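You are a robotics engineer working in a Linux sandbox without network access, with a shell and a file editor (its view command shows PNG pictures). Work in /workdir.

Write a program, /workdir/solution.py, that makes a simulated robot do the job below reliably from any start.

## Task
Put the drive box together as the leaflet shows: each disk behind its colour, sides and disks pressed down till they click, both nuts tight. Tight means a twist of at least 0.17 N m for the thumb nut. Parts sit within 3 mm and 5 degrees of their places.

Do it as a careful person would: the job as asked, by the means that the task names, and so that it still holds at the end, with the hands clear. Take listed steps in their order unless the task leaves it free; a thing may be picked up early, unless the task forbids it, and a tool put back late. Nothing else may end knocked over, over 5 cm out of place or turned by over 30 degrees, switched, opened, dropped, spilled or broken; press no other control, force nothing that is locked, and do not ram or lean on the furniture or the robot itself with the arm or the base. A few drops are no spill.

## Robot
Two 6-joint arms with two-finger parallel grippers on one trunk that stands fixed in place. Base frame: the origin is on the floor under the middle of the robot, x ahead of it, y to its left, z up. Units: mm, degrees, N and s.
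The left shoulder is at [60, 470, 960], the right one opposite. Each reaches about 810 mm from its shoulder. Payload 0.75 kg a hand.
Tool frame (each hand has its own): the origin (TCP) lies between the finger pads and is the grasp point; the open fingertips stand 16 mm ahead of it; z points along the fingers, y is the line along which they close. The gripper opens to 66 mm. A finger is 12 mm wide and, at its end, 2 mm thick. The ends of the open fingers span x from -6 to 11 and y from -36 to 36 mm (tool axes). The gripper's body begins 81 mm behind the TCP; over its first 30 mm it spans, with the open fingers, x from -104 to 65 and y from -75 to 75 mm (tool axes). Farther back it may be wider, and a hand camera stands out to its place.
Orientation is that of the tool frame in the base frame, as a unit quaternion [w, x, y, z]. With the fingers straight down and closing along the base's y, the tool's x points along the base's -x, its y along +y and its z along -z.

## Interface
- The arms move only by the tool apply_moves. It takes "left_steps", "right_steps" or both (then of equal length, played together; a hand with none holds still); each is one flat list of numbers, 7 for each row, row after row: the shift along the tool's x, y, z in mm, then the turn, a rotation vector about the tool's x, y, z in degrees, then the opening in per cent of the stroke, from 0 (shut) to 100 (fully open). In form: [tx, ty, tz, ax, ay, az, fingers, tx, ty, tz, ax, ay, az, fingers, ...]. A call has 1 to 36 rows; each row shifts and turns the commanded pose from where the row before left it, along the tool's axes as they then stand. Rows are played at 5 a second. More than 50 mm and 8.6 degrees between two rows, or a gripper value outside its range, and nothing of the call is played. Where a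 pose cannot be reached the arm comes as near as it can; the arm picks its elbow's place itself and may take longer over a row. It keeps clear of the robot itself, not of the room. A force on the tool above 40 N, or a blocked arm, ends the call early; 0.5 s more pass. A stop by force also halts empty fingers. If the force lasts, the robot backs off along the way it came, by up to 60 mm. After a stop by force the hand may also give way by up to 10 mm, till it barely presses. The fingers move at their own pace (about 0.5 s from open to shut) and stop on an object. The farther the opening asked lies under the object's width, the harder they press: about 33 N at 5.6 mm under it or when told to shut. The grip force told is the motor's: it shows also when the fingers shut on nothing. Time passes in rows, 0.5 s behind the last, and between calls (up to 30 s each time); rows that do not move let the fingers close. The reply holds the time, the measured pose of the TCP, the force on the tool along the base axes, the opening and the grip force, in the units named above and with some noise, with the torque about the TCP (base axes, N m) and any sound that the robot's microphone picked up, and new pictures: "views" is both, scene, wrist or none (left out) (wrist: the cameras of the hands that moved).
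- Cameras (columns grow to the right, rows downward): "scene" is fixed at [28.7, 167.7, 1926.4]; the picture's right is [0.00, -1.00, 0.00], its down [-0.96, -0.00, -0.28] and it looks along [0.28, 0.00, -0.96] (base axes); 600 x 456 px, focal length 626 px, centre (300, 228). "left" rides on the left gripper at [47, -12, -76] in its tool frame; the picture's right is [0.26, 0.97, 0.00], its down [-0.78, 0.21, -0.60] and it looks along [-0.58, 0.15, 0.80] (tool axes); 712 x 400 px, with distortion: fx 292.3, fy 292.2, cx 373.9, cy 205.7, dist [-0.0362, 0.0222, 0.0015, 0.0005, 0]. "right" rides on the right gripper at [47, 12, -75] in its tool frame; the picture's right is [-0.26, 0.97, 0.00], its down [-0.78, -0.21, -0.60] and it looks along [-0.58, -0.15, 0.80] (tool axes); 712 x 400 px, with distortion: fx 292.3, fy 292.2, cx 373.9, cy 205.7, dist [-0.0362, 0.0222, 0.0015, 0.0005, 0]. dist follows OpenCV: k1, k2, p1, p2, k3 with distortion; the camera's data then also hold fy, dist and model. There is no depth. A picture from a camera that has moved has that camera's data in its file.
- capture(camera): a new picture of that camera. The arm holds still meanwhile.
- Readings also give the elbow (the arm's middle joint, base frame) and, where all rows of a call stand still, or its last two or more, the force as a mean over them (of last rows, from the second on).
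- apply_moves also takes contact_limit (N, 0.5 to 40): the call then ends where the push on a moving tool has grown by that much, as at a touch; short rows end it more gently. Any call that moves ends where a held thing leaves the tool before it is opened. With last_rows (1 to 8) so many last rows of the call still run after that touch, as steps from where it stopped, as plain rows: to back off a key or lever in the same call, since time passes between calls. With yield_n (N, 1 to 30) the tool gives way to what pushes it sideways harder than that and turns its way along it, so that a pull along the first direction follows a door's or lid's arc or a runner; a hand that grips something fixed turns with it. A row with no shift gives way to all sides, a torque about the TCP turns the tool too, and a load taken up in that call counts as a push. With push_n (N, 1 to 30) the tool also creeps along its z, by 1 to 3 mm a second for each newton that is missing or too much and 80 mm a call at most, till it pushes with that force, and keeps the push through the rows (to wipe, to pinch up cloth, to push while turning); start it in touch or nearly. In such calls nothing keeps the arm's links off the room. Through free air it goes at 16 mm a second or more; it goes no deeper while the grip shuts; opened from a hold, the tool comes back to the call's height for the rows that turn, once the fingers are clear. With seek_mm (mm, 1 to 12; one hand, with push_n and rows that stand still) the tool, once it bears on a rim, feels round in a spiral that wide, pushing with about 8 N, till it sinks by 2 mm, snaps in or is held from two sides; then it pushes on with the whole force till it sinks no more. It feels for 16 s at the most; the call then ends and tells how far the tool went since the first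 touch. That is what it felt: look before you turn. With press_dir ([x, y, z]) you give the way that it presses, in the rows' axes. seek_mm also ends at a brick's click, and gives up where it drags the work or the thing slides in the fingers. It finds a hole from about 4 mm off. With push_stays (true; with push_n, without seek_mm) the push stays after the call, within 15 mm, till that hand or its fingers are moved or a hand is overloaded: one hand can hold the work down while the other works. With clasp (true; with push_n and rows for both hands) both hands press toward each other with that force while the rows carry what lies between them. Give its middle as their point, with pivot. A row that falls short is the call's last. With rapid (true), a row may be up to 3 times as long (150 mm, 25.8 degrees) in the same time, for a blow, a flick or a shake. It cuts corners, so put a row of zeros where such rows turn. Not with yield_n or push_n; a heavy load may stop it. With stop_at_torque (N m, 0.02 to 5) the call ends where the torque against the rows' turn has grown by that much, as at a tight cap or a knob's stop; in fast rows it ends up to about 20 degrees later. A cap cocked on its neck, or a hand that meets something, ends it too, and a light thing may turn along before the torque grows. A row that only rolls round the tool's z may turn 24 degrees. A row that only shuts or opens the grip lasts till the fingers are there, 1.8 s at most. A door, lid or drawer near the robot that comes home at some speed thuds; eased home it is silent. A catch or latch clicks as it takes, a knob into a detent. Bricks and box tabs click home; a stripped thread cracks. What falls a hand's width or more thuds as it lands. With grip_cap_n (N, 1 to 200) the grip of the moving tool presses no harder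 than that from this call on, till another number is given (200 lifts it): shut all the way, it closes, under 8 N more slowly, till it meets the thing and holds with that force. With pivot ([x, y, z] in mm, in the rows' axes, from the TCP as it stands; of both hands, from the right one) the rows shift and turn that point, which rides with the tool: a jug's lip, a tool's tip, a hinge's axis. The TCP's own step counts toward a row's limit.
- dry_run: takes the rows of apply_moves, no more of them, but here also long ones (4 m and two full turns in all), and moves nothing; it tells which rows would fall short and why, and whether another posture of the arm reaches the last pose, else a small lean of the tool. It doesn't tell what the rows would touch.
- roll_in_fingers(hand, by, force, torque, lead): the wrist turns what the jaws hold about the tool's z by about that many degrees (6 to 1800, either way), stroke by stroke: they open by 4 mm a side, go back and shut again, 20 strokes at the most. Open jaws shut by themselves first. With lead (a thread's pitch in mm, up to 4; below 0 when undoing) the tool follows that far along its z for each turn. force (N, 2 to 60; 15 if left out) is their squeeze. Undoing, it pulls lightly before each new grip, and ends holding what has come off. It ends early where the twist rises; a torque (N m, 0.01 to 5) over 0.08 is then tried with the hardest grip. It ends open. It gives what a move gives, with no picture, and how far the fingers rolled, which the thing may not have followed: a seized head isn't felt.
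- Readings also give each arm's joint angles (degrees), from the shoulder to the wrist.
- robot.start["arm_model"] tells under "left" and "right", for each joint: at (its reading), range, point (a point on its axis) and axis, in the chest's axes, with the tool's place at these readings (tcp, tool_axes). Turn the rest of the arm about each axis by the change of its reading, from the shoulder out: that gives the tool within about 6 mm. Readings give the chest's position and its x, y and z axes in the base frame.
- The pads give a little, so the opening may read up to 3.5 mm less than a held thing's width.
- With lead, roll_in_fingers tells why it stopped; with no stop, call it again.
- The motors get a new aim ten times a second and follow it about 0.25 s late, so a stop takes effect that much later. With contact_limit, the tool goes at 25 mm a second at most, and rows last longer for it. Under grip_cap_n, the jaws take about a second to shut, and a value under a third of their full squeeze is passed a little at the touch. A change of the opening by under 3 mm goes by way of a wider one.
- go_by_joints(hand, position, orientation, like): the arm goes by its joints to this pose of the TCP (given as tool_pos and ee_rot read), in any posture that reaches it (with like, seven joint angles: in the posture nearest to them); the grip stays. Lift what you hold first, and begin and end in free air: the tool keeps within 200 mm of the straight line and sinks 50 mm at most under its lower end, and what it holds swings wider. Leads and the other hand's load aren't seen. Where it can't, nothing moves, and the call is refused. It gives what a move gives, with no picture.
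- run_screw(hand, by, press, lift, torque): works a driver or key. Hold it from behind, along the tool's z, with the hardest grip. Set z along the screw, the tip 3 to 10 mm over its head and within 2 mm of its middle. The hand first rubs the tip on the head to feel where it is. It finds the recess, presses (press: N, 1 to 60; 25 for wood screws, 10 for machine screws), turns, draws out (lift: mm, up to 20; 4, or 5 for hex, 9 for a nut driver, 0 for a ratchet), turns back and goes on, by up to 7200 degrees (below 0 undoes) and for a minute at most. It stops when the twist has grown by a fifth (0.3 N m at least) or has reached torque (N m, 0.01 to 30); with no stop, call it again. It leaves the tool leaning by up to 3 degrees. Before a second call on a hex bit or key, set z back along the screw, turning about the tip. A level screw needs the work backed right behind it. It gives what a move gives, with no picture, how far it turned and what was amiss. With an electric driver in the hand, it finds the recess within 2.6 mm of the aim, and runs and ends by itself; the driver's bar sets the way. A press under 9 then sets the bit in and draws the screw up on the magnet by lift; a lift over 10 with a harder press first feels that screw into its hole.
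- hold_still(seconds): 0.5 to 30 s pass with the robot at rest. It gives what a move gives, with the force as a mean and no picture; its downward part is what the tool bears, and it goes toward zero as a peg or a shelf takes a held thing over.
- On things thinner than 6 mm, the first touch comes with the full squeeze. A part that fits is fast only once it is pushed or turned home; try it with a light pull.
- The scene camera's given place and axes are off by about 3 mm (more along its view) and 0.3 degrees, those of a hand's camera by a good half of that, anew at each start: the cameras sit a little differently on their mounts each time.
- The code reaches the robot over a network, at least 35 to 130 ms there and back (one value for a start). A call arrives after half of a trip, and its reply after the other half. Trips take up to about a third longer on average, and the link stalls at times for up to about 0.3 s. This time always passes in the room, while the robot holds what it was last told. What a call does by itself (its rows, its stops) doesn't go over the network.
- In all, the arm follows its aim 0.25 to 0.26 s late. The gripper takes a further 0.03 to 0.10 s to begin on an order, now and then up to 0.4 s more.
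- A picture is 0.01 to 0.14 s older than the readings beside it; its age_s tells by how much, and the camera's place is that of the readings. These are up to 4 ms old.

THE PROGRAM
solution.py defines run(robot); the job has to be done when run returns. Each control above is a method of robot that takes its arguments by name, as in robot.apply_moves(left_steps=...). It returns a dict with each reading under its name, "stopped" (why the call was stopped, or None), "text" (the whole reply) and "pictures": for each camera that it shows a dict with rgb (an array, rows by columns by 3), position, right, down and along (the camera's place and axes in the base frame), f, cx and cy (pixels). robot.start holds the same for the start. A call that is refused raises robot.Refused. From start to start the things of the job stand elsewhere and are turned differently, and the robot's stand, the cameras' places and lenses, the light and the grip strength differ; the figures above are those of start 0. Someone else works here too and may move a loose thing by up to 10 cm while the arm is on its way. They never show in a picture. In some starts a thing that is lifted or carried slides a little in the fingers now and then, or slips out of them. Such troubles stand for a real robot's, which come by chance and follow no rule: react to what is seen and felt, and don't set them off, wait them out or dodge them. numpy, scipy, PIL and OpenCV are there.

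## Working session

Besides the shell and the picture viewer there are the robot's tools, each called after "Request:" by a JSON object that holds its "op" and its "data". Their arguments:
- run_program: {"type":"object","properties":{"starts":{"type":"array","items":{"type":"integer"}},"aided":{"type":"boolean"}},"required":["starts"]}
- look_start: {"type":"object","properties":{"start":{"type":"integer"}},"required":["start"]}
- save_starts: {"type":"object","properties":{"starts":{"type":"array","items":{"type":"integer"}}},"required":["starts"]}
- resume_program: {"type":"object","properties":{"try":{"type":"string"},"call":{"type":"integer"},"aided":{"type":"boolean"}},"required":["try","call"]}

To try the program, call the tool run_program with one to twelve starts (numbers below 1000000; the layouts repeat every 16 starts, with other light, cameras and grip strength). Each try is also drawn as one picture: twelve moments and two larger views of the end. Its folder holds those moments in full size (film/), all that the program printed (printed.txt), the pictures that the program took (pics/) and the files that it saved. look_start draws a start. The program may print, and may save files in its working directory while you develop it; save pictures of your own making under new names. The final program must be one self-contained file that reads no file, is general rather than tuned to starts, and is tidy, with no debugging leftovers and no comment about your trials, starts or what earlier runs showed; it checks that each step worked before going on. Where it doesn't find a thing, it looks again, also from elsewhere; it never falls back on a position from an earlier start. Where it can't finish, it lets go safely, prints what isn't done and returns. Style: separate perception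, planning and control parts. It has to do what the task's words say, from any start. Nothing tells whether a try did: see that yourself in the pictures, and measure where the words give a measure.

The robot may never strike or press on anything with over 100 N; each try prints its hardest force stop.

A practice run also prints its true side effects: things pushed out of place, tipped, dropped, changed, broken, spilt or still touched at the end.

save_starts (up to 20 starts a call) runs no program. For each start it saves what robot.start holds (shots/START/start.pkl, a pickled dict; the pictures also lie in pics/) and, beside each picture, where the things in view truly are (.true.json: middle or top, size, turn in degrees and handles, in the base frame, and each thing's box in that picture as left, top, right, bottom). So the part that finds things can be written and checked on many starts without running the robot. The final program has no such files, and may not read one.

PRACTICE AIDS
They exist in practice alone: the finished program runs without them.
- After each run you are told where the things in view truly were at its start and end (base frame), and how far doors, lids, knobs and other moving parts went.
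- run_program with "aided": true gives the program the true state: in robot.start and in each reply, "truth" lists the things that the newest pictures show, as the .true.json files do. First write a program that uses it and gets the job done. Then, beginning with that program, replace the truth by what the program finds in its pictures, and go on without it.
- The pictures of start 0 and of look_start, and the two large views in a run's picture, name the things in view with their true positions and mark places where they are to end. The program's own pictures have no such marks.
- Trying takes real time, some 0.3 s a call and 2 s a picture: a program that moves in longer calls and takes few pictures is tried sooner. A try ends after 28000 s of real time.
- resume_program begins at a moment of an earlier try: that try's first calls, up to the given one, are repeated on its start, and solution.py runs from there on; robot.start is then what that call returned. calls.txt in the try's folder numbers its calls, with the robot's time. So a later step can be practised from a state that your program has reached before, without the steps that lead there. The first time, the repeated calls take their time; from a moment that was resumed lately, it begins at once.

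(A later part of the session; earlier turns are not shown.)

```bash
cd /workdir; cat src/d_world.py
```

```text
# =====================================================================================================
# Perception, part 2: calibrating the arms and keeping track of the parts
# =====================================================================================================

SURVEYED = 170.0  # how far from its target a close look reaches


def fuse(state, covariance, predict, fit, noise):
    """Kalman update of `state` by a fit; `predict` maps a state to the fitted frame."""
    soften = np.linalg.inv(np.eye(6) + fit.information @ noise)
    information, pull = soften @ fit.information, soften @ fit.pull
    guess = state
    for _ in range(3):
        miss, slope = linearise(predict, guess, fit.frame)
        gain = covariance @ slope.T @ np.linalg.inv(np.eye(6) + information @ slope @ covariance @ slope.T)
        better = state + gain @ (pull - information @ (miss + slope @ (state - guess)))
        settled, guess = np.abs(better - guess).max() < 0.2, better
        if settled:
            break
    covariance = covariance - gain @ information @ slope @ covariance
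    return guess, (covariance + covariance.T) / 2


def linearise(predict, state, frame):
    """The step from `frame` to the predicted frame, and how it changes with the state."""
    back = inv(frame)
    miss = to_step(back @ predict(state))
    nudged = np.array([to_step(back @ predict(state + nudge)) for nudge in 0.01 * np.eye(len(state))])
    return miss, (nudged - miss).T / 0.01


def seen_as(frame, covariance):
    """Turns the covariance of a camera's pose into that of a frame which it sees."""
    carry = step_map(inv(frame))
    return carry @ covariance @ carry.T


class Calibration:
    """The board's place, and for each arm the errors of its foot, its joint readings and its camera's mount."""
    FIRST = {'left': 4, 'right': 22}
    ARM_DOUBT = [3, 3, 3, 0.4, 0.4, 0.4, 0.8, 0.8, 1, 2.5, 2.5, 4.5, 2, 2, 2, 0.2, 0.2, 0.2]
    ARM_DRIFT = [0.05, 0.05, 0.05, 0, 0, 0, 0.003, 0.005, 0.005, 0.02, 0.02, 0.02, 0.02, 0.02, 0.02, 0, 0, 0]

    def __init__(self):
        self.state = np.r_[0, 0, USUAL_BOARD_HEIGHT, 0, np.zeros(36)]
        self.covariance = np.diag(np.r_[np.zeros(4), self.ARM_DOUBT, self.ARM_DOUBT] ** 2)

    def set_board(self, frame):
        self.state[:4] = *frame[:3, 3], heading(frame)
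        self.covariance[:4], self.covariance[:, :4] = 0, 0
        self.covariance[:4, :4] = np.diag([8.0, 8.0, 8.0, 1.0]) ** 2

    def doubt_board(self, mm):
        """Allows for the board having slid by about that much."""
        self.covariance[:4, :4] += np.diag([mm, mm, 0, mm / 3]) ** 2

    def drift(self, side):
        index = self.FIRST[side] + np.arange(18)
        self.covariance[index, index] += np.square(self.ARM_DRIFT)
        self.doubt_board(0.1)

    def _errors(self, side, state):
        return (self.state if state is None else state)[self.FIRST[side]:][:18].reshape(3, 6)

    def board(self, state=None):
        x, y, z, yaw = (self.state if state is None else state)[:4]
        return pose((x, y, z), rot(z=yaw))

    def shoulder(self, side, state=None):
        return inv(self.board(state)) @ pose(SHOULDER[side]) @ from_step(self._errors(side, state)[0])

    def mount(self, side, state=None):
        return CAMERA_MOUNT[side] @ from_step(self._errors(side, state)[2])

    def tool(self, side, joints, state=None):
        """Where the tool truly is, in the board frame, at these joint readings."""
        return self.shoulder(side, state) @ arm_chain(joints + self._errors(side, state)[1])[2]

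    def bodies(self, side, joints, width):
        shoulder = self.shoulder(side)
        return [(shape, shoulder @ place) for shape, place in arm_bodies(joints + self._errors(side, None)[1], width)]

    def joints(self, side, tool):
        """The joint readings at which the tool truly has this pose."""
        return arm_joints(inv(self.shoulder(side)) @ tool) - self._errors(side, None)[1]

    def expect(self, predict):
        frame = predict(self.state)
        slope = linearise(predict, self.state, frame)[1]
        return frame, slope @ self.covariance @ slope.T

    def update(self, predict, fit, noise):
        self.state, self.covariance = fuse(self.state, self.covariance, predict, fit, noise)


class Sight:
    """A picture together with the pose of the board in its camera."""

    def __init__(self, camera, view, frame, score):
        self.camera, self.view, self.frame, self.score = camera, view, frame, score


def plan_view(view, frame, xs, ys, z):
    """Tones of a grid of points on a level plane, which of them the picture shows, and the points in the camera."""
    points = apply(frame, np.stack(np.broadcast_arrays(xs[:, None], ys[None, :], z), axis=-1))
    pixels = view.pixels(points).clip(-1e4, 1e4)
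    return tones(view.colours(pixels)), view.shows(pixels) & (points[..., 2] > 20), points


def rectangle_kernel(half_x, half_y, yaw, cell, border):
    """+1 inside a turned rectangle and -1 on a border round it."""
    reach = int(np.hypot(half_x + border, half_y + border) / cell)
    x, y = np.mgrid[-reach:reach + 1, -reach:reach + 1] * cell
    cos, sin = np.cos(np.radians(yaw)), np.sin(np.radians(yaw))
    outside = np.maximum(np.abs(cos * x + sin * y) - half_x, np.abs(cos * y - sin * x) - half_y)
    return np.where(outside < 0, 1, np.where(outside < border, -1, 0)).astype(np.float32)


def guess_board(view):
    """The board's pose in the base frame, from the blue rectangle that it makes on the pale table."""
    cell = 8.0
    xs, ys = np.arange(0, 1000, cell), np.arange(-900, 900, cell)
    tone, shown, _ = plan_view(view, inv(view.read), xs, ys, USUAL_BOARD_HEIGHT)
    unlike = np.median(tone[shown & (tone[..., 0] > np.percentile(tone[shown][:, 0], 75))], axis=0) - tone
    blue = np.clip(unlike[..., 1:].sum(-1) / 0.2 - 1, 0, 1)
    pale = np.clip(2 - unlike[..., 0] / 0.25, 0, 1) * (1 - blue)
    evidence = ((blue - 0.5 * pale) * shown).astype(np.float32)
    yaws = np.arange(-60, 61, 2.0)
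    scores = np.array([cv2.filter2D(evidence, -1, rectangle_kernel(np.ptp(BOARD_XS) / 2, BOARD_HALF_Y, yaw, cell, 24),
                                    borderType=cv2.BORDER_CONSTANT) for yaw in yaws])
    k, i, j = np.unravel_index(scores.argmax(), scores.shape)
    return pose((xs[i], ys[j], USUAL_BOARD_HEIGHT), rot(z=yaws[k])) @ shift(-np.mean(BOARD_XS))


def edge_field(tone):
    """The direction of edges as doubled angles, so that their sign is lost; about 1 long at a clear edge."""
    along_x, along_y = np.gradient(np.atleast_3d(cv2.GaussianBlur(tone, (0, 0), 1.0)), axis=(0, 1))
    energy = (along_x ** 2 + along_y ** 2).sum(-1) + 0.03 ** 2
    return (along_x ** 2 - along_y ** 2).sum(-1) / energy, (2 * along_x * along_y).sum(-1) / energy


def footprint(corners, cell):
    """A picture, centred on the origin, of the outline that these corners have from above."""
    reach = int(np.abs(corners[:, :2]).max() / cell) + 5
    rim = cv2.convexHull(np.rint(16 * (corners[:, 1::-1] / cell + reach)).astype(np.int32))
    picture = cv2.fillConvexPoly(np.zeros((2 * reach + 1,) * 2, np.uint8), rim, 255, cv2.LINE_AA, 4)
    return picture.astype(np.float32) / 255


def likely_places(sight, shape, floor, known):
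    """(score, pose) of the spots where a picture seems to show a shape that lies on a floor of this height."""
    cell = 2.5
    xs, ys = np.arange(-330, 270, cell), np.arange(-520, 620, cell)
    corners = shape.solids[0].corners
    tone, shown, points = plan_view(sight.view, sight.frame, xs, ys, floor + corners[:, 2].max())
    depth, expected = cast(sight.view, known, sight.view.pixels(points[shown]))
    bare = depth > points[shown][:, 2] - 12
    if bare.sum() < 100:
        return []
    light = np.nanmedian((tone[shown] - expected)[bare], axis=0)
    shown[shown] = bare
    unlike = np.linalg.norm((tone - light - tones(PAINT[shape.solids[0].paint][0])) * (1, 2, 2), axis=-1)
    maps = [(each * shown).astype(np.float32) for each in (*edge_field(tone), np.exp(-(unlike / 0.6) ** 2))]
    yaws = np.arange(0, 180, 3) if np.ptp(corners, axis=0).max() > 30 else [0]
    scores = []
    for yaw in yaws:
        inside = footprint(corners @ rot(z=yaw).T, cell)
        rim = np.array(edge_field(0.1 * inside[..., None]))
        kernels = [*rim / np.hypot(*rim).sum(), 0.5 * inside / inside.sum()]
        scores.append(sum(cv2.filter2D(each, -1, kernel, borderType=cv2.BORDER_CONSTANT)
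                          for each, kernel in zip(maps, kernels)))
    best, turns = np.max(scores, axis=0), np.argmax(scores, axis=0)
    peaks = np.argwhere((best == cv2.dilate(best, np.ones((15, 15), np.uint8))) & (best > 0.6))
    return [(float(best[i, j]), shift(xs[i], ys[j], floor) @ turn(z=yaws[turns[i, j]])) for i, j in peaks]


def relief(sight, *neighbours):
    """Points of the board frame on the edges that a picture shows, by where they lie in pictures from close by."""
    def tone(view):
        return tones(view.smooth) * np.float32([1, 2.5, 2.5])

    def patches(picture, pixels):
        patch = cv2.remap(picture, pixels.astype(np.float32), None, cv2.INTER_LINEAR)
        patch -= patch.mean(0)
        return patch / np.sqrt(np.einsum('ijk,ijk->j', patch, patch) + 0.03 ** 2)[:, None]

    edges = cv2.Canny(np.clip(80 * tone(sight.view) + (-220, 128, 128), 0, 255).astype(np.uint8), 20, 40)
    pixels = np.argwhere((edges > 0) & (sight.view.usable > 0))[:30000, ::-1]
    pixels = pixels + 1.7 * np.array(list(itertools.product((0, -1, 1), repeat=2)))[:, None]
    rays, own = sight.view.rays(pixels), patches(tone(sight.view), pixels)
    depths = 1 / np.linspace(1 / 110, 1 / 600, 270)
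    costs = np.zeros((len(depths), pixels.shape[1]))
    for other in neighbours:
        frame, picture = other.frame @ inv(sight.frame), tone(other.view)
        for cost, depth in zip(costs, depths):
            at = other.view.pixels(apply(frame, depth * rays))
            cost += np.where(other.view.shows(at[0]), ((patches(picture, at) - own) ** 2).sum(0).sum(1), 1)
    best, least = costs.argmin(0), costs.min(0)
    rival = np.where(np.abs(np.arange(len(depths))[:, None] - best) > 4, costs, np.inf).min(0)
    sure = (least < 0.25) & (rival > 1.5 * least + 0.04)
    return apply(inv(sight.frame), (rays[0] * depths[best, None])[sure])


def box_on_points(shape, points):
    """The pose at which the faces, and above all the edges, of a shape's bounding box meet most of these points."""
    rng, half = np.random.default_rng(0), (shape.high - shape.low) / 2
    points = rng.permutation(points[np.unique(points // 3, axis=0, return_index=True)[1]])[:500]
    turns = Rotation.from_quat(rng.normal(size=(3000, 4))).as_matrix()
    places = rng.choice(points, 3000) + (turns @ (half * rng.uniform(-1, 1, (3000, 3)))[..., None])[..., 0]
    for scale in 0.4 * 0.88 ** np.arange(28):
        outside = np.sort(np.abs((points - places[:, None]) @ turns) - half) / (2 + 15 * scale)
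        nearness = 1 / (1 + outside[..., 1:] ** 2)
        scores = (nearness[..., 1] * (1 + nearness[..., 0])).mean(1) - 0.001 * places[:, 2]
        best = np.tile(np.argsort(-scores)[:50], 10)
        steps = scale * rng.normal(size=(500, 6)) * (np.arange(500) >= 50)[:, None] * (rng.random((500, 6)) < 0.4)
        places = places[best] + (turns[best] @ (half.mean() * steps[:, :3, None]))[..., 0]
        turns = turns[best] @ Rotation.from_rotvec(steps[:, 3:]).as_matrix()
    return pose(places[0], turns[0])


def on_edges(points, shape, place, width=2.0):
    """About how many of the points lie on the edges of a shape that has this pose."""
    return np.exp(-0.5 * (shape.tree.query(apply(inv(place), points))[0] / width) ** 2).sum()


def drawn_to(points, shape, place, doubt):
    """A pose near this one at which the shape's edges run through most of the points."""
    rng, points = np.random.default_rng(0), points[::1 + len(points) // 200]
    best = np.zeros((4, 6))
    for scale in 1.5 * 0.75 ** np.arange(8):
        steps = np.vstack([best, np.repeat(best, 15, axis=0) + scale * rng.multivariate_normal(np.zeros(6), doubt, 60)])
        counts = np.array([on_edges(points, shape, place @ from_step(step), 1 + scale) for step in steps])
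        best = steps[np.argsort(-counts)[:4]]
    return place @ from_step(best[0])


def ways_to_lie(part, box):
    """The poses that a part may have if its bounding box has about this pose, each with the doubt about it."""
    middle = pose(-part.shape.middle)
    if part.kind != 'nut':
        return [(box @ middle @ flip, seen_as(middle, spread(3, 2.5))) for flip in part.shape.flips]
    lies = [turn(z=yaw) @ turn(y=lean) @ middle
            for yaw, lean in [(0, 0), (0, 180), *itertools.product(range(0, 360, 30), (NUT_LEAN, 90))]]
    return [(grounded(part.shape, pose(box[:3, 3]) @ lie), seen_as(lie, spread((2, 2, 0.3), (0.5, 0.5, 8))))
            for lie in lies]


def name_colours(sight, points):
    """Which of the disks' colours a picture shows at each of four points of the board frame; None if unclear."""
    pixels = sight.view.pixels(apply(sight.frame, points))
    if not sight.view.shows(pixels).all():
        return None
    seen = tones(sight.view.colours(pixels[None])[0])[:, 1:]
    known = {colour: tones(np.mean(PAINT[colour], axis=0))[1:] for colour in DISK_COLOURS}

    def likeness(order):
        expected = np.array([known[colour] for colour in order])
        return np.corrcoef(*[(each - each.mean(0)).ravel() for each in (seen, expected)])[0, 1]

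    best = max(itertools.permutations(DISK_COLOURS), key=likeness)
    return best if likeness(best) > 0.9 else None


class World:
    """All that is known of the board, the parts and the hands."""
    GOOD_FIT, FAIR_FIT, POOR_FIT, GOOD_RATING, FEWEST_POINTS = 0.5, 0.42, 0.33, 0.62, 20

    def __init__(self):
        self.calibration = Calibration()
        self.board = Part('fixture', 'board', board_shape(), np.eye(4))
        self.base = Part('fixture', 'base', base_shape(), np.eye(4))
        self.parts = kit_list()
        self.joints, self.width = {}, {}

    def take_readings(self, reply):
        for side in SIDES:
            if side + '_tool_pos' in reply:
                angles = np.delete(reply[side + '_joint angles'], 2) * JOINT_SIGNS[side]
                place = np.array(reply[side + '_tool_pos']) - SHOULDER[side]
                read = pose(place, Rotation.from_quat(np.roll(reply[side + '_ee_rot'], -1)).as_matrix())
                self.joints[side] = arm_joints(between(read, pose(place, arm_chain(angles)[2][:3, :3]), 0.5))
                self.width[side] = reply[side + '_width']

    def tool(self, side):
        return self.calibration.tool(side, self.joints[side])

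    def bodies(self, side):
        return self.calibration.bodies(side, self.joints[side], self.width[side])

    def of_kind(self, kind):
        return [part for part in self.parts if part.kind == kind]

    def things(self, but=None):
        """Everything whose pose is known."""
        return [part for part in (self.board, self.base, *self.parts) if part.pose is not None and part is not but]

    def rack(self, part):
        return None if part.rack is None else self.board.pose @ part.rack

    def leans_in_rack(self, part):
        """Whether a disk or card stands so askew in its rack that it would jam if it were lifted as it is."""
        mm, degrees = gap(part.pose, self.rack(part)) if part.slotted else (0, 0)
        return mm < 4 and 2 < degrees < 12

    def load(self, side):
        return next((part for part in self.parts if part.hand == side), None)

    def place(self, part):
        """A part's pose in the board frame."""
        return self.tool(part.hand) @ part.pose if part.hand else part.pose

    def _hiders(self, camera, frame, parts):
        """The given parts and the hands, save for the camera's own, as bodies in the camera's frame."""
        bodies = [(part.shape, self.place(part)) for part in parts]
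        bodies += [body for side in SIDES if side != camera for body in self.bodies(side)]
        return [(shape, frame @ place) for shape, place in bodies]

    def _fit_landmarks(self, camera, view, frame, covariance):
        landmarks = [(part.shape, part.pose) for part in self.things() if part.landmark]
        others = [part for part in self.things() if not part.landmark]
        return Fit(view, landmarks, frame, covariance, self._hiders(camera, frame, others))

    def overview(self, picture):
        """The scene camera's sight of the board."""
        view = View(picture)
        fit = self._fit_landmarks('scene', view, inv(view.read) @ self.calibration.board(), spread(10, (0.4, 0.4, 1.5)))
        return Sight('scene', view, fit.frame, fit.score)

    def find_board(self, picture):
        """Looks for the board all over the scene camera's picture. Tells whether it is there."""
        self.calibration.set_board(guess_board(View(picture)))
        sight = self.overview(picture)
        self.calibration.set_board(sight.view.read @ sight.frame)
        return sight.score > self.GOOD_FIT

    def see_fingers(self, side, picture):
        """Refines the camera's mount by where the fingertips stand in its picture."""
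        def predict(state):
            return inv(self.calibration.mount(side, state))

        frame, covariance = self.calibration.expect(predict)
        fit = Fit(View(picture), fingers_at(self.width[side]), frame, covariance + spread(0.3, 0.05))
        if fit.score > self.GOOD_FIT:
            self.calibration.update(predict, fit, spread(0.15, 0.3))

    def glance(self, side, picture):
        """A hand camera's sight of the board as the calibration has it."""
        view, tool = View(picture), inv(self.calibration.mount(side))
        view.blank([(shape, tool @ place) for shape, place in fingers_at(self.width[side])])
        return Sight(side, view, tool @ inv(self.tool(side)), 0.0)

    def see(self, side, picture):
        """Fits the landmarks to a hand camera's picture, and refines the calibration by it."""
        def predict(state):
            return inv(self.calibration.tool(side, self.joints[side], state) @ self.calibration.mount(side, state))

        view = self.glance(side, picture).view
        self.calibration.drift(side)
        frame, covariance = self.calibration.expect(predict)
        fit = self._fit_landmarks(side, view, frame, covariance + seen_as(frame, spread(0.4, 0.15)))
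        if fit.score < self.GOOD_FIT or fit.count < 2 * self.FEWEST_POINTS:
            return Sight(side, view, frame, 0.0)
        self.calibration.update(predict, fit, seen_as(fit.frame, spread(0.2, 0.06)))
        return Sight(side, view, fit.frame, fit.score)

    def read_disks(self, sight):
        """Gives the disks the colours that they show in their racks. Tells whether these are clear."""
        disks = self.of_kind('disk')
        colours = name_colours(sight, [apply(disk.pose, disk.top) for disk in disks])
        for disk, colour in zip(disks, colours or ()):
            disk.name, disk.shape = colour + ' disk', disk_shape(colour)
        return bool(colours)

    def read_swatches(self, sight):
        """Gives each disk the bay behind its colour on the front panel. Tells whether the colours are clear."""
        front, disks = self.of_kind('panel')[1], {disk.name: disk for disk in self.of_kind('disk')}
        colours = name_colours(sight, apply(front.pose, [(-1.6, y, SWATCH_Z) for y in BAYS]))
        if colours:
            front.shape = panel_shape(1, 'white', colours)
            for number, (colour, bay) in enumerate(zip(colours, BAYS), self.parts.index(front) + 1):
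                self.parts[number] = disks[colour + ' disk']
                self.parts[number].seat = disk_seat(bay)
        return bool(colours)

    def guesses(self, part, sight):
        """(likeness, pose) of the places at which a picture seems to show a loose part, the likeliest first."""
        known = self._hiders(sight.camera, sight.frame, self.things(but=part))
        if part.kind == 'lid':
            places = likely_places(sight, part.shape, TABLE_Z / 4, known)
        else:
            places = [(likeness, place) for floor in (0, TABLE_Z)
                      for likeness, place in likely_places(sight, part.shape, floor, known)
                      if floor == ground_height(place)]
        twins = [other for other in self.things(but=part) if other.kind == part.kind]
        return sorted((place for place in places if all(gap(place[1], twin.pose)[0] > 20 for twin in twins)),
                      key=lambda place: -place[0])

    def spot(self, part, sight):
        """Looks for a loose part all over a hand camera's picture. Tells whether it is there."""
        doubt = spread((3, 3, 0.5), 0.5) if part.kind == 'nut' else spread((6, 6, 4), (3, 6, 2))
        rated = []
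        for likeness, place in self.guesses(part, sight)[:4]:
            for yaw in (0, 180) if part.kind == 'backplane' else (0,):
                part.put(place @ turn(z=yaw), doubt)
                score = self.measure(part, sight)
                rated += [(likeness + score, part.pose, part.doubt)] * (score > 0.6)
        part.put(*max(rated, key=lambda each: each[0], default=(0, None, doubt))[1:])
        return bool(rated)

    def match(self, part, place, doubt, sights):
        """Fits a part to several pictures, beginning at this pose. Tells how well it matches them all."""
        part.put(place, doubt, part.hand)
        for share in (0, 0.1):
            part.doubt = part.doubt + share * doubt
            fits = [self._fit_part(part, sight, self.POOR_FIT) for sight in sights]
        return sum(fit.score * fit.count for fit in fits) / (sum(fit.count for fit in fits) + self.FEWEST_POINTS)

    def flip(self, part, sight):
        """Takes a part to be the other way round if it then matches a picture much better. Tells whether it does."""
        place, doubt = part.pose, part.doubt
        scores = [self.match(part, place @ flip, seen_as(flip, doubt), [sight]) for flip in part.shape.flips]
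        best = np.argmax(scores) if max(scores) > max(scores[0] + 0.12, self.GOOD_FIT) else 0
        part.put(place @ part.shape.flips[best], seen_as(part.shape.flips[best], doubt), part.hand)
        return best > 0

    def slide(self, part, sights):
        """Takes a part to lie farther along its length or width if it then matches these pictures much better."""
        place, doubt = part.pose, part.doubt
        rated = [(max(self.match(part, place, doubt, sights) + 0.12, self.GOOD_RATING), place, doubt)]
        for axis, size in zip(np.eye(3), part.shape.high - part.shape.low):
            for mm in 15 * np.arange(-(size // 36), size // 36 + 1):
                score = self.match(part, place @ pose(mm * axis), spread(1.5 + 4 * axis, 1.5), sights)
                rated.append((score, part.pose, part.doubt))
        part.put(*max(rated, key=lambda each: each[0])[1:], part.hand)

    def survey(self, part, groups, target):
        """Points near a target that groups of pictures show, and that lie on nothing known but maybe on this part."""
        for other, (sight, *_) in itertools.product(self.things(but=part), groups):
            if other.kind != 'fixture' and not other.in_box and np.linalg.norm(other.pose[:3, 3] - target) < SURVEYED:
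                other.doubt = other.doubt + spread(0.4, 1)
                self.measure(other, sight)
        points = np.vstack([relief(*group) for group in groups])
        points = points[(WORKPLACE.distances(points) < 0) & (np.hypot(*(points - target)[:, :2].T) < SURVEYED)]
        for other in self.things(but=part):
            points = points[other.shape.distances(apply(inv(self.place(other)), points)) > (8 if other.in_box else 3.5)]
        return points

    def rate(self, part, place, doubt, sights, points):
        """Fits a part to pictures, beginning at this pose. Tells how well it then agrees with them, with these points
        on it and with the things round it, and its pose."""
        score = self.match(part, place, doubt, sights)
        share = on_edges(points, part.shape, part.pose) / (len(points) + self.FEWEST_POINTS)
        sunk = sum(np.mean(other.shape.distances(apply(inv(other.pose) @ part.pose, part.shape.sparse)) < -2)
                   for other in self.things(but=part))
        return score + share / 2 - 3 * sunk, part.pose

    def locate(self, part, groups, target, last):
        """Looks near a target for a part that may lie anyhow. Of poses that look alike it takes the one nearest to
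        the last known. Tells whether the part is there."""
        def merit(rating):
            moved = apply(rating[1], part.shape.corners) - apply(last, part.shape.corners)
            return rating[0] - np.linalg.norm(moved, axis=1).mean() / 700

        points, sights, ratings = self.survey(part, groups, target), [group[0] for group in groups], []
        self.points = points #DBG
        while len(points) > self.FEWEST_POINTS and len(ratings) < 3:
            box = box_on_points(part.shape, points)
            on_box = (np.abs(apply(inv(box), points)) < part.shape.high - part.shape.middle + 8).all(1)
            own, points = points[on_box], points[~on_box]
            _, best = max((self.rate(part, drawn_to(own, part.shape, place, doubt), doubt / 2, sights, own)
                           for place, doubt in ways_to_lie(part, box)), key=lambda rating: rating[0])
            part.put(best, spread(1, 1))
            self.slide(part, sights)
            ratings.append(max((self.rate(part, place, spread(0.2, 0.2), sights, own)
                                for place in [part.pose @ flip for flip in part.shape.flips]), key=merit))
        score, place = max(ratings, key=lambda rating: rating[0], default=(0, None))
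        part.put(place if score > self.GOOD_RATING else None, spread(1, 1))
        self.rated = [(*r, 0) for r in ratings] #DBG
        return part.pose is not None

    def measure(self, part, sight):
        """Refines a part's pose by a picture. Tells how well the part matched, from 0 to 1."""
        fit = self._fit_part(part, sight, self.FAIR_FIT if part.hand else self.GOOD_FIT)
        return fit.score if fit.count >= self.FEWEST_POINTS else 0.0

    def _fit_part(self, part, sight, least_score):
        if part.hand == sight.camera:
            carrier = inv(self.calibration.mount(part.hand))
        else:
            carrier = sight.frame @ (self.tool(part.hand) if part.hand else np.eye(4))
        frame = carrier @ part.pose
        hiders = self._hiders(sight.camera, sight.frame, self.things(but=part))
        noise = seen_as(frame, spread(0.1, 0.03))
        fit = Fit(sight.view, [(part.shape, np.eye(4))], frame, part.doubt + 4 * noise, hiders)
        if fit.count >= self.FEWEST_POINTS and fit.score > least_score:
            step, part.doubt = fuse(np.zeros(6), part.doubt, lambda step: frame @ from_step(step), fit, noise)
            part.pose = part.pose @ from_step(step)
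        return fit
```

```bash
cd /workdir; cat src/g_skills.py
```

```text
# =====================================================================================================
# Control, part 2: getting about and looking
# =====================================================================================================

LOOKOUTS = [(0, 330, 0), (-120, 330, 0), (100, 400, 0), (-130, 120, 0), (100, 0, 0), (-130, -40, 0), (0, -250, 0),
            (-130, -330, 0), (-130, -200, 0)]


class Scout:
    """Moves both arms through free air, and looks with their cameras."""

    def __init__(self, robot):
        self.world = World()
        self.planner = Planner(self.world)
        self.link = Link(robot, self.world)
        self.arms = {side: Arm(self.link, side) for side in SIDES}

    def travel(self, arm, joints):
        """Takes an arm to these joint readings by a free way. The other arm makes way if it is idle."""
        other, width = self.arms[OTHER[arm.side]], max(arm.width, arm.opening)
        room, empty = Room(self.world, arm.side), Room(self.world, arm.side, alone=True)
        way = room.route(arm.joints, joints, width)
        crowded = not way or room.clearance(joints, width) < min(18, empty.clearance(joints, width))
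        if crowded and not self.world.load(other.side) and not self.is_parked(other):
            self.take_way(other, Room(self.world, other.side).route(other.joints, parked(other.side), STROKE))
            way = Room(self.world, arm.side).route(arm.joints, joints, width)
        self.take_way(arm, way)

    def approach(self, arm, tool):
        """Takes a hand to where it begins to work on a part, once the other hand is well away from there."""
        other = self.arms[OTHER[arm.side]]
        if hand_gap(tool, other.tool, STROKE) < 59:
            self.park(other)
        self.travel(arm, arm.joints_at(tool))

    def take_way(self, arm, way):
        if not way:
            raise Trouble(f'there is no free way for the {arm.side} arm')
        for stop in way:
            arm.swing(stop, rest=2 * (stop is way[-1]))
        if hand_gap(arm.tool, self.world.tool(OTHER[arm.side])) > 55:
            arm.anchor()
        arm.learn()

    @staticmethod
    def is_parked(arm):
        return np.abs(arm.joints - parked(arm.side)).max() < 5

    def park(self, *arms):
        for arm in arms or self.arms.values():
            if not self.is_parked(arm):
                self.travel(arm, parked(arm.side))

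    def look(self, arm):
        return self.world.see(arm.side, self.link.picture(arm.side))

    def take_viewpoint(self, arm, *wish, avoid=()):
        """Brings a hand's camera near to a wished view. Tells whether it could."""
        arm.opening = STROKE
        for joints in itertools.islice(self.planner.viewpoints(arm.side, *wish, avoid), 4):
            if Room(self.world, arm.side).route(arm.joints, joints, STROKE):
                self.travel(arm, joints)
                return True
        return False

    def sights(self, target, distance, angles=((0, 0),), side=None):
        """Looks at a point with a free hand, the nearer one if none is named, from each angle (swing and pitch)."""
        side = side or self.planner.nearer_hand(target)
        arm = self.arms[OTHER[side] if self.world.load(side) else side]
        self.park(self.arms[OTHER[arm.side]])
        for swing, pitch in angles:
            if self.take_viewpoint(arm, target, distance, self.planner.bearing(arm.side, target) + swing, pitch):
                yield self.look(arm)

    def get_ready(self):
        """Finds the board, and calibrates both arms by it."""
        found = self.world.find_board(self.link.picture('scene'))
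        for arm in self.arms.values():
            arm.anchor()
        for waist in (0, 30, -20):
            for arm in self.arms.values():
                arm.swing(parked(arm.side) + (waist, 0, 0, 0, 0, 0), rest=2)
            if found or self.world.find_board(self.link.picture('scene')):
                break
        else:
            raise Trouble('the job board is not to be seen')
        for side, wishes in CALIBRATION_VIEWS.items():
            self.park(self.arms[OTHER[side]])
            scores = []
            for wish in wishes:
                if self.take_viewpoint(self.arms[side], *wish):
                    picture = self.link.picture(side)
                    self.world.see_fingers(side, picture)
                    scores.append(self.world.see(side, picture).score)
            if np.count_nonzero(scores) < 2:
                raise Trouble(f'the {side} hand does not see the job board')

    def find_box(self):
        """Finds the box anew, since it may have been pushed along the board."""
        outside = [part for part in self.world.things(but=self.world.base) if not part.hand and not part.in_box]
        before = self.world.calibration.board()
        for part in outside:
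            part.landmark = False
        self.world.calibration.doubt_board(6)
        sights = list(self.sights((0, 0, 60), 280, ((0, 25), (35, 10))))
        for part in outside:
            part.put(inv(self.world.calibration.board()) @ before @ part.pose, spread((1, 1, 0.1), (0.03, 0.03, 0.3)))
        for sight in sights:
            self.world.measure(self.world.board, sight)
        self.world.board.landmark = not self.world.of_kind('lid')[0].in_box

    def read_colours(self, read, target, angles):
        if not any(read(sight) for sight in self.sights(target, 220, angles)):
            raise Trouble('the colours cannot be told apart')

    def find(self, part):
        """Finds a part that no hand holds."""
        last = part.seat if part.last_seen is None else part.last_seen
        for place in (self.world.rack(part), part.seat) if part.last_seen is not None else ():
            if place is not None and np.hypot(*(place - last)[:2, 3]) < 60 and self.find_at(part, place):
                return
        part.put(None, part.doubt)
        fallen = any(each.fallen for each in self.world.of_kind(part.kind))
        lies_flat = part.kind in ('backplane', 'lid', 'nut') and not fallen
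        if not (lies_flat and self.find_loose(part) or self.find_fallen(part, last)):
            part.pose, part.last_seen = None, last
            raise Trouble(f'the {part.name} is nowhere to be seen')

    def find_at(self, part, place):
        part.put(place, spread((0.5, 0.5, 3), 1) if part.kind == 'nut' else spread((1.5, 1.5, 3), 3))
        return any(self.world.measure(part, sight) > 0.6
                   for sight in self.sights(apply(place, part.top), 200, ((0, 20), (30, 35))))

    def find_loose(self, part):
        """Looks from close by where the scene camera seems to show a part, and then all over the place."""
        twins = [other for other in self.world.of_kind(part.kind) if other is not part and not other.in_box]
        for twin in twins:
            twin.put(None, twin.doubt)
        self.park()
        guesses = self.world.guesses(part, self.world.overview(self.link.picture('scene')))
        targets = [place[:3, 3] for likeness, place in guesses[:4] if likeness > 1.0]
        for target in targets + LOOKOUTS[::1 if part.kind == 'lid' else -1]:
            for sight in self.sights(target, 260 if part.kind == 'lid' else 180):
                if self.world.spot(part, sight):
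                    for twin in twins:
                        self.world.spot(twin, sight)
                    return True
        return False

    def side_sights(self, arm):
        """Looks from a little beside where a hand's camera stands, along each of the picture's axes."""
        middle, room = arm.tool, Room(self.world, arm.side)
        for step in (shift(x=35), shift(y=35)):
            for joints in (arm.joints_at(middle @ step), arm.joints_at(middle @ inv(step))):
                if slack(joints) > 0 and room.clearance(joints, STROKE) > 20:
                    arm.swing(joints, rest=3)
                    yield self.look(arm)
                    break

    def find_fallen(self, part, last):
        """Looks for a part that may lie anyhow: under the place where it last was, and then farther and farther off."""
        under = apply(last, part.shape.middle) * (1, 1, 0)
        for target in [under, *sorted(LOOKOUTS, key=lambda lookout: np.linalg.norm(lookout - under))[:4]]:
            near, groups = self.planner.nearer_hand(target), []
            for side, angles in ((near, ((0, 5), (50, 35), (-45, 35))), (OTHER[near], ((0, 35),))):
                sights = self.sights(np.add(target, (0, 0, 20)), 230 if part.kind == 'nut' else 310, angles, side)
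                with contextlib.suppress(Trouble):
                    for sight in sights:
                        groups.append([sight, *self.side_sights(self.arms[side])])
            neighbours = self.world.of_kind('nut') * part.slotted + self.world.of_kind('lid') * (part.kind == 'panel')
            for neighbour, (sight, *_) in itertools.product(neighbours, groups):
                if neighbour.pose is None:
                    self.world.spot(neighbour, sight)
            if groups and self.world.locate(part, groups, target, last):
                return True
        return False


# =====================================================================================================
# Control, part 3: handling the parts
# =====================================================================================================

SEARCH = [(0, 0), (0, 0), (0.5, 0.3), (-0.5, -0.3), (0, 0), (0.3, -0.6), (-0.3, 0.6), (0, 0),
          (1, 0), (-1, 0), (0, 1), (0, -1)]
NUT_SEARCH = [(-0.2, 0), (-1.2, 0), (0, 0), (-2.2, 0), (-1, 0.8), (-1, -0.8), (1, 0), (-3, 0),
              (0, 1.2), (0, -1.2), (2, 0), (-2, 0)]  # along the seat's x, which points away from the arm
ENTRY_STEPS = {  # how far under its rim a part is sent, and how far it has to get
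    'backplane': [(5, 2.5)], 'panel': [(8, 4)], 'disk': [(8, 4), (17, 11)], 'card': [(8, 4), (17, 11)],
    'lid': [(13, 10)], 'nut': [(5, 1), (8, 3)]}
PUSHES = (5, 10, 16, 22, 27)
GRASP_TOLERANCE = (1, 1, 1.5, 1, 1, 1)
SEATED, MOST_HANDOVERS = 2.0, 4
SNUG, TIGHT, FIRM = 0.1, 0.23, 0.28  # twists as read, in N m; the last joint's friction adds about 0.04
MOST_TURNS, NUT_PULL = 12, 4.0


class Spanner:
    """A hand that works round a nut on its stud. It presses on the nut so that the box stays put. A slanting hand
    takes the whole arm along, which trails its aim; so it presses harder, and its aim leads."""
    OPENING = 2 * NUT_RADIUS + WIDE_GAP
    LEAD = (4, 5, 0)  # away from the shoulder and to the left

    def __init__(self, arm, nut, grip, first, last):
        self.arm, self.nut, self.grip = arm, nut, grip
        self.first, self.last, self.middle = first, last, (first + last) / 2
        self.yaw, self.snug, self.borne = self.middle, False, 0.0
        self.push, self.lead = (10.0, rot(z=self.middle) @ self.LEAD) if grip.pitch else (6.0, np.zeros(3))
        self.lift, self.draw = 0.0, np.zeros(3)

    def tool(self, yaw, lift=0.0):
        """The tool's pose at this yaw. Along a stroke it draws the box back to where that stood."""
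        drawn = self.draw * (self.first - yaw) / (self.first - self.last)
        return pose(self.nut.pose[:3, 3] + drawn + (0, 0, self.lift + lift), rot(z=yaw)) @ self.grip.tool

    def turn_to(self, yaw, **options):
        yaws = np.linspace(self.yaw, yaw, int(abs(yaw - self.yaw) / 8) + 2)[1:]
        self.arm.follow([self.arm.joints_at(self.tool(each)) for each in yaws], slop=0.6, **options)
        self.yaw = yaw

    def grip_at(self, yaw):
        """Swings round with open fingers, looks where the nut is, and shuts on it."""
        arm, nut = self.arm, self.nut
        self.turn_to(yaw, rest=2)
        arm.anchor()
        nut.doubt = spread((2, 2, 0.2), 0.1)
        arm.world.measure(nut, arm.world.glance(arm.side, arm.link.picture(arm.side)))
        arm.settle(self.tool(yaw), (0.9, 0.9, 1.5, 1.5, 1.5, 3))
        arm.shut_on(nut, self.grip)
        self.lift = -arm.miss(self.tool(yaw), PAD)[2]
        self.draw = np.clip(self.lead + 1.5 * (nut.seat - nut.pose)[:3, 3] * (1, 1, 0), -12, 12)

    def release(self):
        """Stops pressing, and then opens the fingers."""
        self.lift, self.draw = 0.0, np.zeros(3)
        self.arm.follow([self.arm.joints], rest=1)
        self.arm.open(self.OPENING)

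    def spin(self):
        """Turns the nut clockwise to the end of the stroke, or till it gets snug."""
        start, middle = self.yaw, (self.yaw + self.last) / 2
        try:
            self.turn_to(self.last, push=self.push, stop_at_torque=SNUG)
            self.snug = self.arm.twist() > SNUG + 0.04
        except Trouble:
            if 'torque' not in str(self.arm.link.reply['stopped']):
                raise
            self.snug, self.yaw = True, middle + wrap(heading(self.arm.tool @ inv(self.grip.tool)) - middle)
        sunk = min(THREAD_PITCH * (start - self.yaw) / 360, self.nut.pose[2, 3] - self.nut.seat[2, 3])
        self.nut.pose = shift(z=-sunk) @ self.nut.pose

    def stroke(self):
        """Turns the gripped nut, by small steps once it is snug. Tells whether it has got tight: it has borne a firm
        twist, or enough of one before the fingers slipped over its corners."""
        twists = []
        while self.yaw > self.last and len(twists) < 25:
            if not self.snug:
                self.spin()
                twists = []
                continue
            self.turn_to(self.yaw - 3, push=self.push)
            twists.append(self.arm.twist())
            twist = sum(twists[-4:]) / 4
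            self.borne, self.snug = max(self.borne, twist), len(twists) < 7 or twist > SNUG
            if self.borne > (FIRM if self.snug and len(twists) < 20 else TIGHT):
                return True
        return False

    def withdraw(self):
        """Takes the open fingers away from a nut that is down."""
        self.turn_to(self.middle)
        self.arm.glide(self.tool(self.middle, 35), 40)
        self.arm.anchor()
        self.nut.put(self.nut.seat, spread(0.3, 0.5))


class Fitter(Scout):
    """Takes parts up and puts them into the box."""

    def close_on(self, arm, part, grip):
        """Shuts the fingers on a part and notes how it sits in them."""
        place = self.world.place(part)
        arm.shut_on(part, grip)
        x, _, z, _, swing, _ = to_step(inv(arm.tool @ pose(PAD)) @ place @ grip.tool @ pose(PAD))
        held = pose(PAD) @ from_step([x, 0, z, 0, swing, 0]) @ pose(-PAD) @ inv(grip.hold)
        part.put(held, seen_as(pose(-PAD) @ held, grip.doubt), arm.side)

    def take(self, part, side, grip):
        arm = self.arms[side]
        part.put(self.planner.taking(side, part, grip), part.doubt + spread(1, 1))
        arm.opening = STROKE
        self.approach(arm, part.pose @ grip.tool @ STAND_OFF)
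        if self.world.measure(part, self.look(arm)) < World.GOOD_FIT and not isinstance(grip, RimGrip):
            raise Trouble(f'the {part.name} is not where it was')
        arm.opening = grip.width + grip.room
        goal = part.pose @ grip.tool
        part.odd_tries += [goal] * isinstance(grip, RimGrip)
        arm.glide(goal @ shift(z=-28))
        arm.learn()
        arm.glide(goal, 30)
        arm.settle(goal, GRASP_TOLERANCE)
        if np.linalg.norm(arm.miss(goal, PAD)[:3]) > 6:
            arm.glide(goal @ shift(z=-28))
            raise Trouble(f'something keeps the fingers from the {part.name}')
        leans = self.world.leans_in_rack(part)
        self.close_on(arm, part, grip)
        if leans:
            goal = self.world.rack(part) @ inv(part.pose)
            arm.glide(goal, 20)
        if part.kind == 'nut':
            arm.push(arm.tool, -NUT_PULL)
        arm.glide(shift(z=grip.lift) @ goal, 30)
        arm.learn()

    def set_down(self, part):
        """Puts a held part into its rack or onto the board."""
        arm, place = self.arms[part.hand], self.planner.resting_place(part)
        tool = place @ inv(part.pose)
        self.travel(arm, arm.joints_at(shift(z=LIFT) @ tool))
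        self.inspect(part)
        arm.glide(place @ inv(part.pose), 25)
        self.let_go(part, place, WIDE_GAP, LIFT)

    def let_go(self, part, place, room, rise):
        arm, tool = self.arms[part.hand], place @ inv(part.pose)
        arm.open(arm.width + room)
        part.put(place, spread((0.7, 0.7, 0.5), 1))
        arm.glide(self.planner.retreat(arm.side, tool, rise), 40)

    def hand_over(self, part):
        """Passes a part to the other hand."""
        giver, taker = self.arms[part.hand], self.arms[OTHER[part.hand]]
        grip, place = self.planner.handover(part)
        self.travel(giver, giver.joints_at(place @ inv(part.pose)))
        taker.opening = STROKE
        self.travel(taker, taker.joints_at(aside(taker.side, self.world.place(part) @ grip.tool, giver.tool)))
        score = self.inspect(part)
        part.doubt = part.doubt + spread(1.5, 0.7)
        if max(score, self.size_up(part, self.look(taker))) < World.FAIR_FIT:
            raise Trouble(f'neither hand sees the {part.name}')
        goal = self.world.place(part) @ grip.tool
        taker.opening = grip.width + WIDE_GAP
        taker.glide(goal, 35)
        taker.settle(goal, GRASP_TOLERANCE)
        try:
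            self.close_on(taker, part, grip)
        finally:
            free = self.arms[OTHER[part.hand]]
            free.open(grip.width + WIDE_GAP + 6)
            free.glide(aside(free.side, free.tool, self.world.tool(part.hand)))

    def inspect(self, part, watcher=None):
        """Measures how a part sits in the fingers, by that hand's camera and by the watching hand's."""
        arm = self.arms[part.hand]
        down = np.r_[-arm.tool[2, :3] * (1, 0, 1), 0, 0, 0]
        slide = spread((1.2, 0.05, 1.2), (0.2, 3, 0.2)) + 4 ** 2 * np.outer(down, down)
        part.doubt = part.doubt + seen_as(pose(-PAD) @ part.pose, slide)
        sights = [self.look(each) for each in (watcher, arm) if each]
        return max(self.size_up(part, sight) for sight in sights)

    def size_up(self, part, sight):
        """Measures a held part. After a fall it may only now show which way round it is, and where its ends are."""
        if part.fallen and sight.camera != part.hand:
            self.world.slide(part, [sight])
        if part.fallen and part.plain_back and self.world.flip(part, sight):
            raise Trouble(f'the {part.name} is held the other way round')
        return self.world.measure(part, sight)

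    def height(self, part):
        return (inv(part.seat) @ self.world.place(part))[2, 3]

    def fetch(self, part):
        """Takes a part up; if no hand could put it in from there, it is first moved to a handier place."""
        if part.pose is None:
            self.find(part)
        if part.kind == 'nut':
            stud = part.seat[:3, 3]
            part.seat = pose(stud, rot(z=self.planner.bearing(self.planner.nearer_hand(stud), stud)))
        plan = self.planner.first_grip(part)
        move = None if plan else self.planner.moving_grip(part)
        if move:
            self.take(part, *move)
            self.set_down(part)
            plan = self.planner.first_grip(part)
        plan = plan or self.planner.odd_grip(part)
        if not plan:
            self.shove(part)
            raise Trouble(f'the {part.name} could not be taken as it lay, and had to be shoved')
        self.take(part, *plan)

    def shove(self, part):
        """Pushes a fallen part along with a fingertip, and tips it over where its far edge is stopped."""
        side, shove, way = self.planner.shoving(part)
        arm = self.arms[side]
        arm.opening, part.fallen = shove.OPENING, True
        self.approach(arm, shift(z=30) @ shove.sliding(0))
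        arm.glide(shove.sliding(0), 30)
        arm.settle(shove.sliding(0), GRASP_TOLERANCE, shove.tip)
        slid = 0 if shove.steep else self.slide_along(arm, shove, way)
        if slid is not None:
            self.tip_over(arm, shove, shove.pivot(slid))
        arm.glide(arm.tool @ shift(z=-35), 20)

    @staticmethod
    def slide_along(arm, shove, way):
        """Tells after how many millimetres the fingertip is stopped; None if it goes the whole way."""
        for mm in np.linspace(8, way, way // 4):
            arm.glide(shove.sliding(mm), 20)
            short = arm.miss(shove.sliding(mm), shove.tip)[:3] @ shove.inward
            if short > 4.5:
                return mm - short
        return None

    @staticmethod
    def tip_over(arm, shove, pivot):
        """Takes the fingertip up round the pivot in a few sweeps, pressing lightly towards it."""
        rows = int((shove.LAST_ANGLE - shove.first_angle) / 6) + 2
        for stretch in np.array_split(np.linspace(shove.first_angle, shove.LAST_ANGLE, rows), rows // 6 + 1):
            radius = np.clip(np.linalg.norm(apply(arm.tool, shove.tip) - pivot), shove.span - 5, shove.span + 2)
            arm.follow([arm.joints_at(shove.tipping(pivot, angle, radius - shove.PRESS)) for angle in stretch])

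    def regrip(self, part):
        """Passes a part from hand to hand till one can put it in. Tells how far over its seat that one must let go."""
        for _ in range(MOST_HANDOVERS + 1):
            for leeway in (0, 2):
                drop = self.planner.drop(part.hand, part, inv(part.pose), self.arms[part.hand].width + 1, leeway)
                if drop < np.inf:
                    return drop
            self.hand_over(part)
        raise Trouble(f'no grip on the {part.name} lets a hand put it in')

    def enter(self, part, watcher):
        """Gets the foot of a held part into its slot, or onto its studs. It is in if the hand can follow it down."""
        arm = self.arms[part.hand]
        tolerance = (0.45, 0.45, 1.6, 0.7, 0.7, 2) if part.kind == 'nut' else (0.6, 0.6, 1.8, 0.6, 0.6, 0.35)
        for count, (x, y) in enumerate(NUT_SEARCH if part.kind == 'nut' else SEARCH):
            arm.glide(over_seat(part, part.rim + (10 if count == 0 else 7)), 30)
            arm.learn()
            self.inspect(part, watcher)
            hover = part.seat @ shift(x, y, part.rim + 3) @ inv(part.pose)
            arm.glide(hover, 20)
            arm.settle(hover, tolerance, part.pose[:3, 3], 5)
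            for depth, enough in ENTRY_STEPS[part.kind]:
                arm.glide(shift(z=-3 - depth) @ hover, 12, rest=3)
                if self.height(part) > part.rim - enough:
                    break
            else:
                return
        raise Trouble(f'the {part.name} does not go in')

    def slide_down(self, part, lowest):
        """Lowers a held part along its slot, and checks on the way that nothing holds it back."""
        for height in np.linspace(self.height(part), lowest, 5)[1:]:
            self.arms[part.hand].glide(over_seat(part, height), 40)
            if self.height(part) > height + 7:
                raise Trouble(f'the {part.name} sticks in its slot')

    def put_in(self, part):
        """Lowers a held part into its seat and lets go. Tells whether it was felt to be down."""
        drop = self.regrip(part)
        arm, watcher = self.arms[part.hand], self.arms[OTHER[part.hand]]
        self.travel(arm, raised(arm.joints_at(over_seat(part, part.rim + HOVER)), 22))
        view = apply(part.seat, (0, 0, part.rim + 15)), 280, 50 if arm.side == 'left' else -70, 30
        if part.kind == 'nut':
            view = view[0], 220, view[2], 48
        way_in = self.world.calibration.bodies(arm.side, arm.joints_at(over_seat(part, 0)), STROKE)
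        self.take_viewpoint(watcher, *view, avoid=way_in)
        self.inspect(part, watcher)
        clicks = self.link.clicks
        self.enter(part, watcher)
        if part.slotted:
            self.slide_down(part, max(drop, 6))
        if part.kind == 'nut':
            self.let_go(part, shift(z=self.height(part)) @ part.seat, WIDE_GAP, 35)
            return False
        arm.glide(over_seat(part, drop), 15)
        if part.latches and not drop:
            self.push_home(arm, over_seat(part, 0), clicks, PUSHES)
        if part.kind == 'panel' and self.link.clicks <= clicks:
            self.inspect(part, watcher)
            if self.height(part) > part.rim / 2:
                raise Trouble(f'the {part.name} stands on its rail')
        down = self.height(part) < SEATED
        self.let_go(part, part.seat, NARROW_GAP + 1, drop + 35)
        return down

    def push_home(self, arm, tool, clicks, pushes):
        """Pushes ever harder till one more latch has clicked. Tells how far over this pose the tool stayed."""
        for newtons in pushes:
            if self.link.clicks <= clicks:
                arm.push(tool, newtons)
        height = -arm.miss(tool, FINGERTIP)[2]
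        arm.push(tool, 0)
        return height

    def press(self, part):
        """Presses a part down with the shut fingertips, and checks by their height that it is in its seat."""
        side, tool = self.planner.pressing(part)
        arm = self.arms[side]
        arm.opening = 0
        self.travel(arm, arm.joints_at(shift(z=30) @ tool))
        arm.glide(shift(z=11) @ tool, 30)
        arm.settle(shift(z=11) @ tool, (1, 1, 2, 2, 2, 2))
        height = self.push_home(arm, tool, self.link.clicks, PUSHES if part.latches else PUSHES[:1])
        arm.glide(shift(z=40) @ tool)
        if height > SEATED + 1:
            raise Trouble(f'the {part.name} stays {height:.0f} mm over its seat')

    def latch_all(self):
        """Presses the sides and disks in the box, the latest first, till each is known to have clicked."""
        parts = [part for part in self.world.parts if part.latches and part.in_box]
        for part in parts[::-1]:
            if self.link.clicks < len(parts):
                self.press(part)
        if self.link.clicks < len(parts):
            print('A click was not heard, though all sides and disks have been pressed down.')
        self.link.clicks = len(parts)

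    def straddle(self, nut):
        """Brings a hand's open fingers round a nut on its stud."""
        side, *plan = self.planner.turning(nut)
        arm, spanner = self.arms[side], Spanner(self.arms[side], nut, *plan)
        self.park(self.arms[OTHER[side]])
        arm.opening = spanner.OPENING
        self.travel(arm, arm.joints_at(spanner.tool(spanner.middle, 25)))
        arm.glide(spanner.tool(spanner.middle), 30)
        return spanner

    def screw_down(self, nut):
        """Turns a nut down its stud, stroke by stroke, till it is tight."""
        spanner = self.straddle(nut)
        for _ in range(int(360 * MOST_TURNS / (spanner.first - spanner.last))):
            spanner.grip_at(spanner.first)
            tight = spanner.stroke()
            spanner.release()
            if tight:
                print(f'The {nut.name} has borne a twist read as {spanner.borne:.2f} N m.')
                spanner.withdraw()
                return
        raise Trouble(f'the {nut.name} does not get tight')

    def check_seat(self, part):
        """Looks how a part sits in the box. Only the flat parts show well enough to be judged by it."""
        exposed = part.kind in ('backplane', 'lid')
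        if exposed:
            part.doubt = spread((1.5, 1.5, 3), 3)
        scores = []
        for arm in self.arms.values():
            if not self.is_parked(arm):
                arm.open(STROKE)
                sight = self.look(arm)
                self.world.measure(part, sight)
                scores.append(sight.score)
        if not any(scores):
            self.find_box()
        if exposed and part.askew:
            raise Trouble(f'the {part.name} sits askew')
        part.landmark = True

    def install(self, part):
        """Brings a part from wherever it is to its seat, and makes sure that it is fast there."""
        if not part.hand and (not part.in_box or part.askew and not part.slotted and part.kind != 'nut'):
            self.fetch(part)
        down = self.put_in(part) if part.hand else False
        if part.kind == 'nut':
            self.screw_down(part)
            self.find_box()
        elif not part.latches and not down:
            self.press(part)
        if part.kind not in ('lid', 'nut'):
            self.latch_all()
        self.check_seat(part)

    def get_clear(self):
        """After a mishap: notes whether a hand has lost its load, and lifts the hands out of the work."""
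        for arm in self.arms.values():
            part = self.world.load(arm.side)
            if part:
                arm.open(0)
            if part and arm.width < EMPTY:
                part.put(self.world.place(part), part.doubt)
                part.fallen = True
            elif not part:
                arm.open(arm.width + NARROW_GAP)
            if part and part.hand and gap(self.world.place(part), shift(z=self.height(part)) @ part.seat)[0] < 15:
                arm.glide(shift(z=max(part.rim + HOVER - self.height(part), 0)) @ arm.tool, 30)
            elif not self.is_parked(arm) and arm.tool[2, 3] < LID_TOP + LIFT:
                with contextlib.suppress(Trouble):
                    arm.swing(raised(arm.joints, LIFT), rest=2)
```

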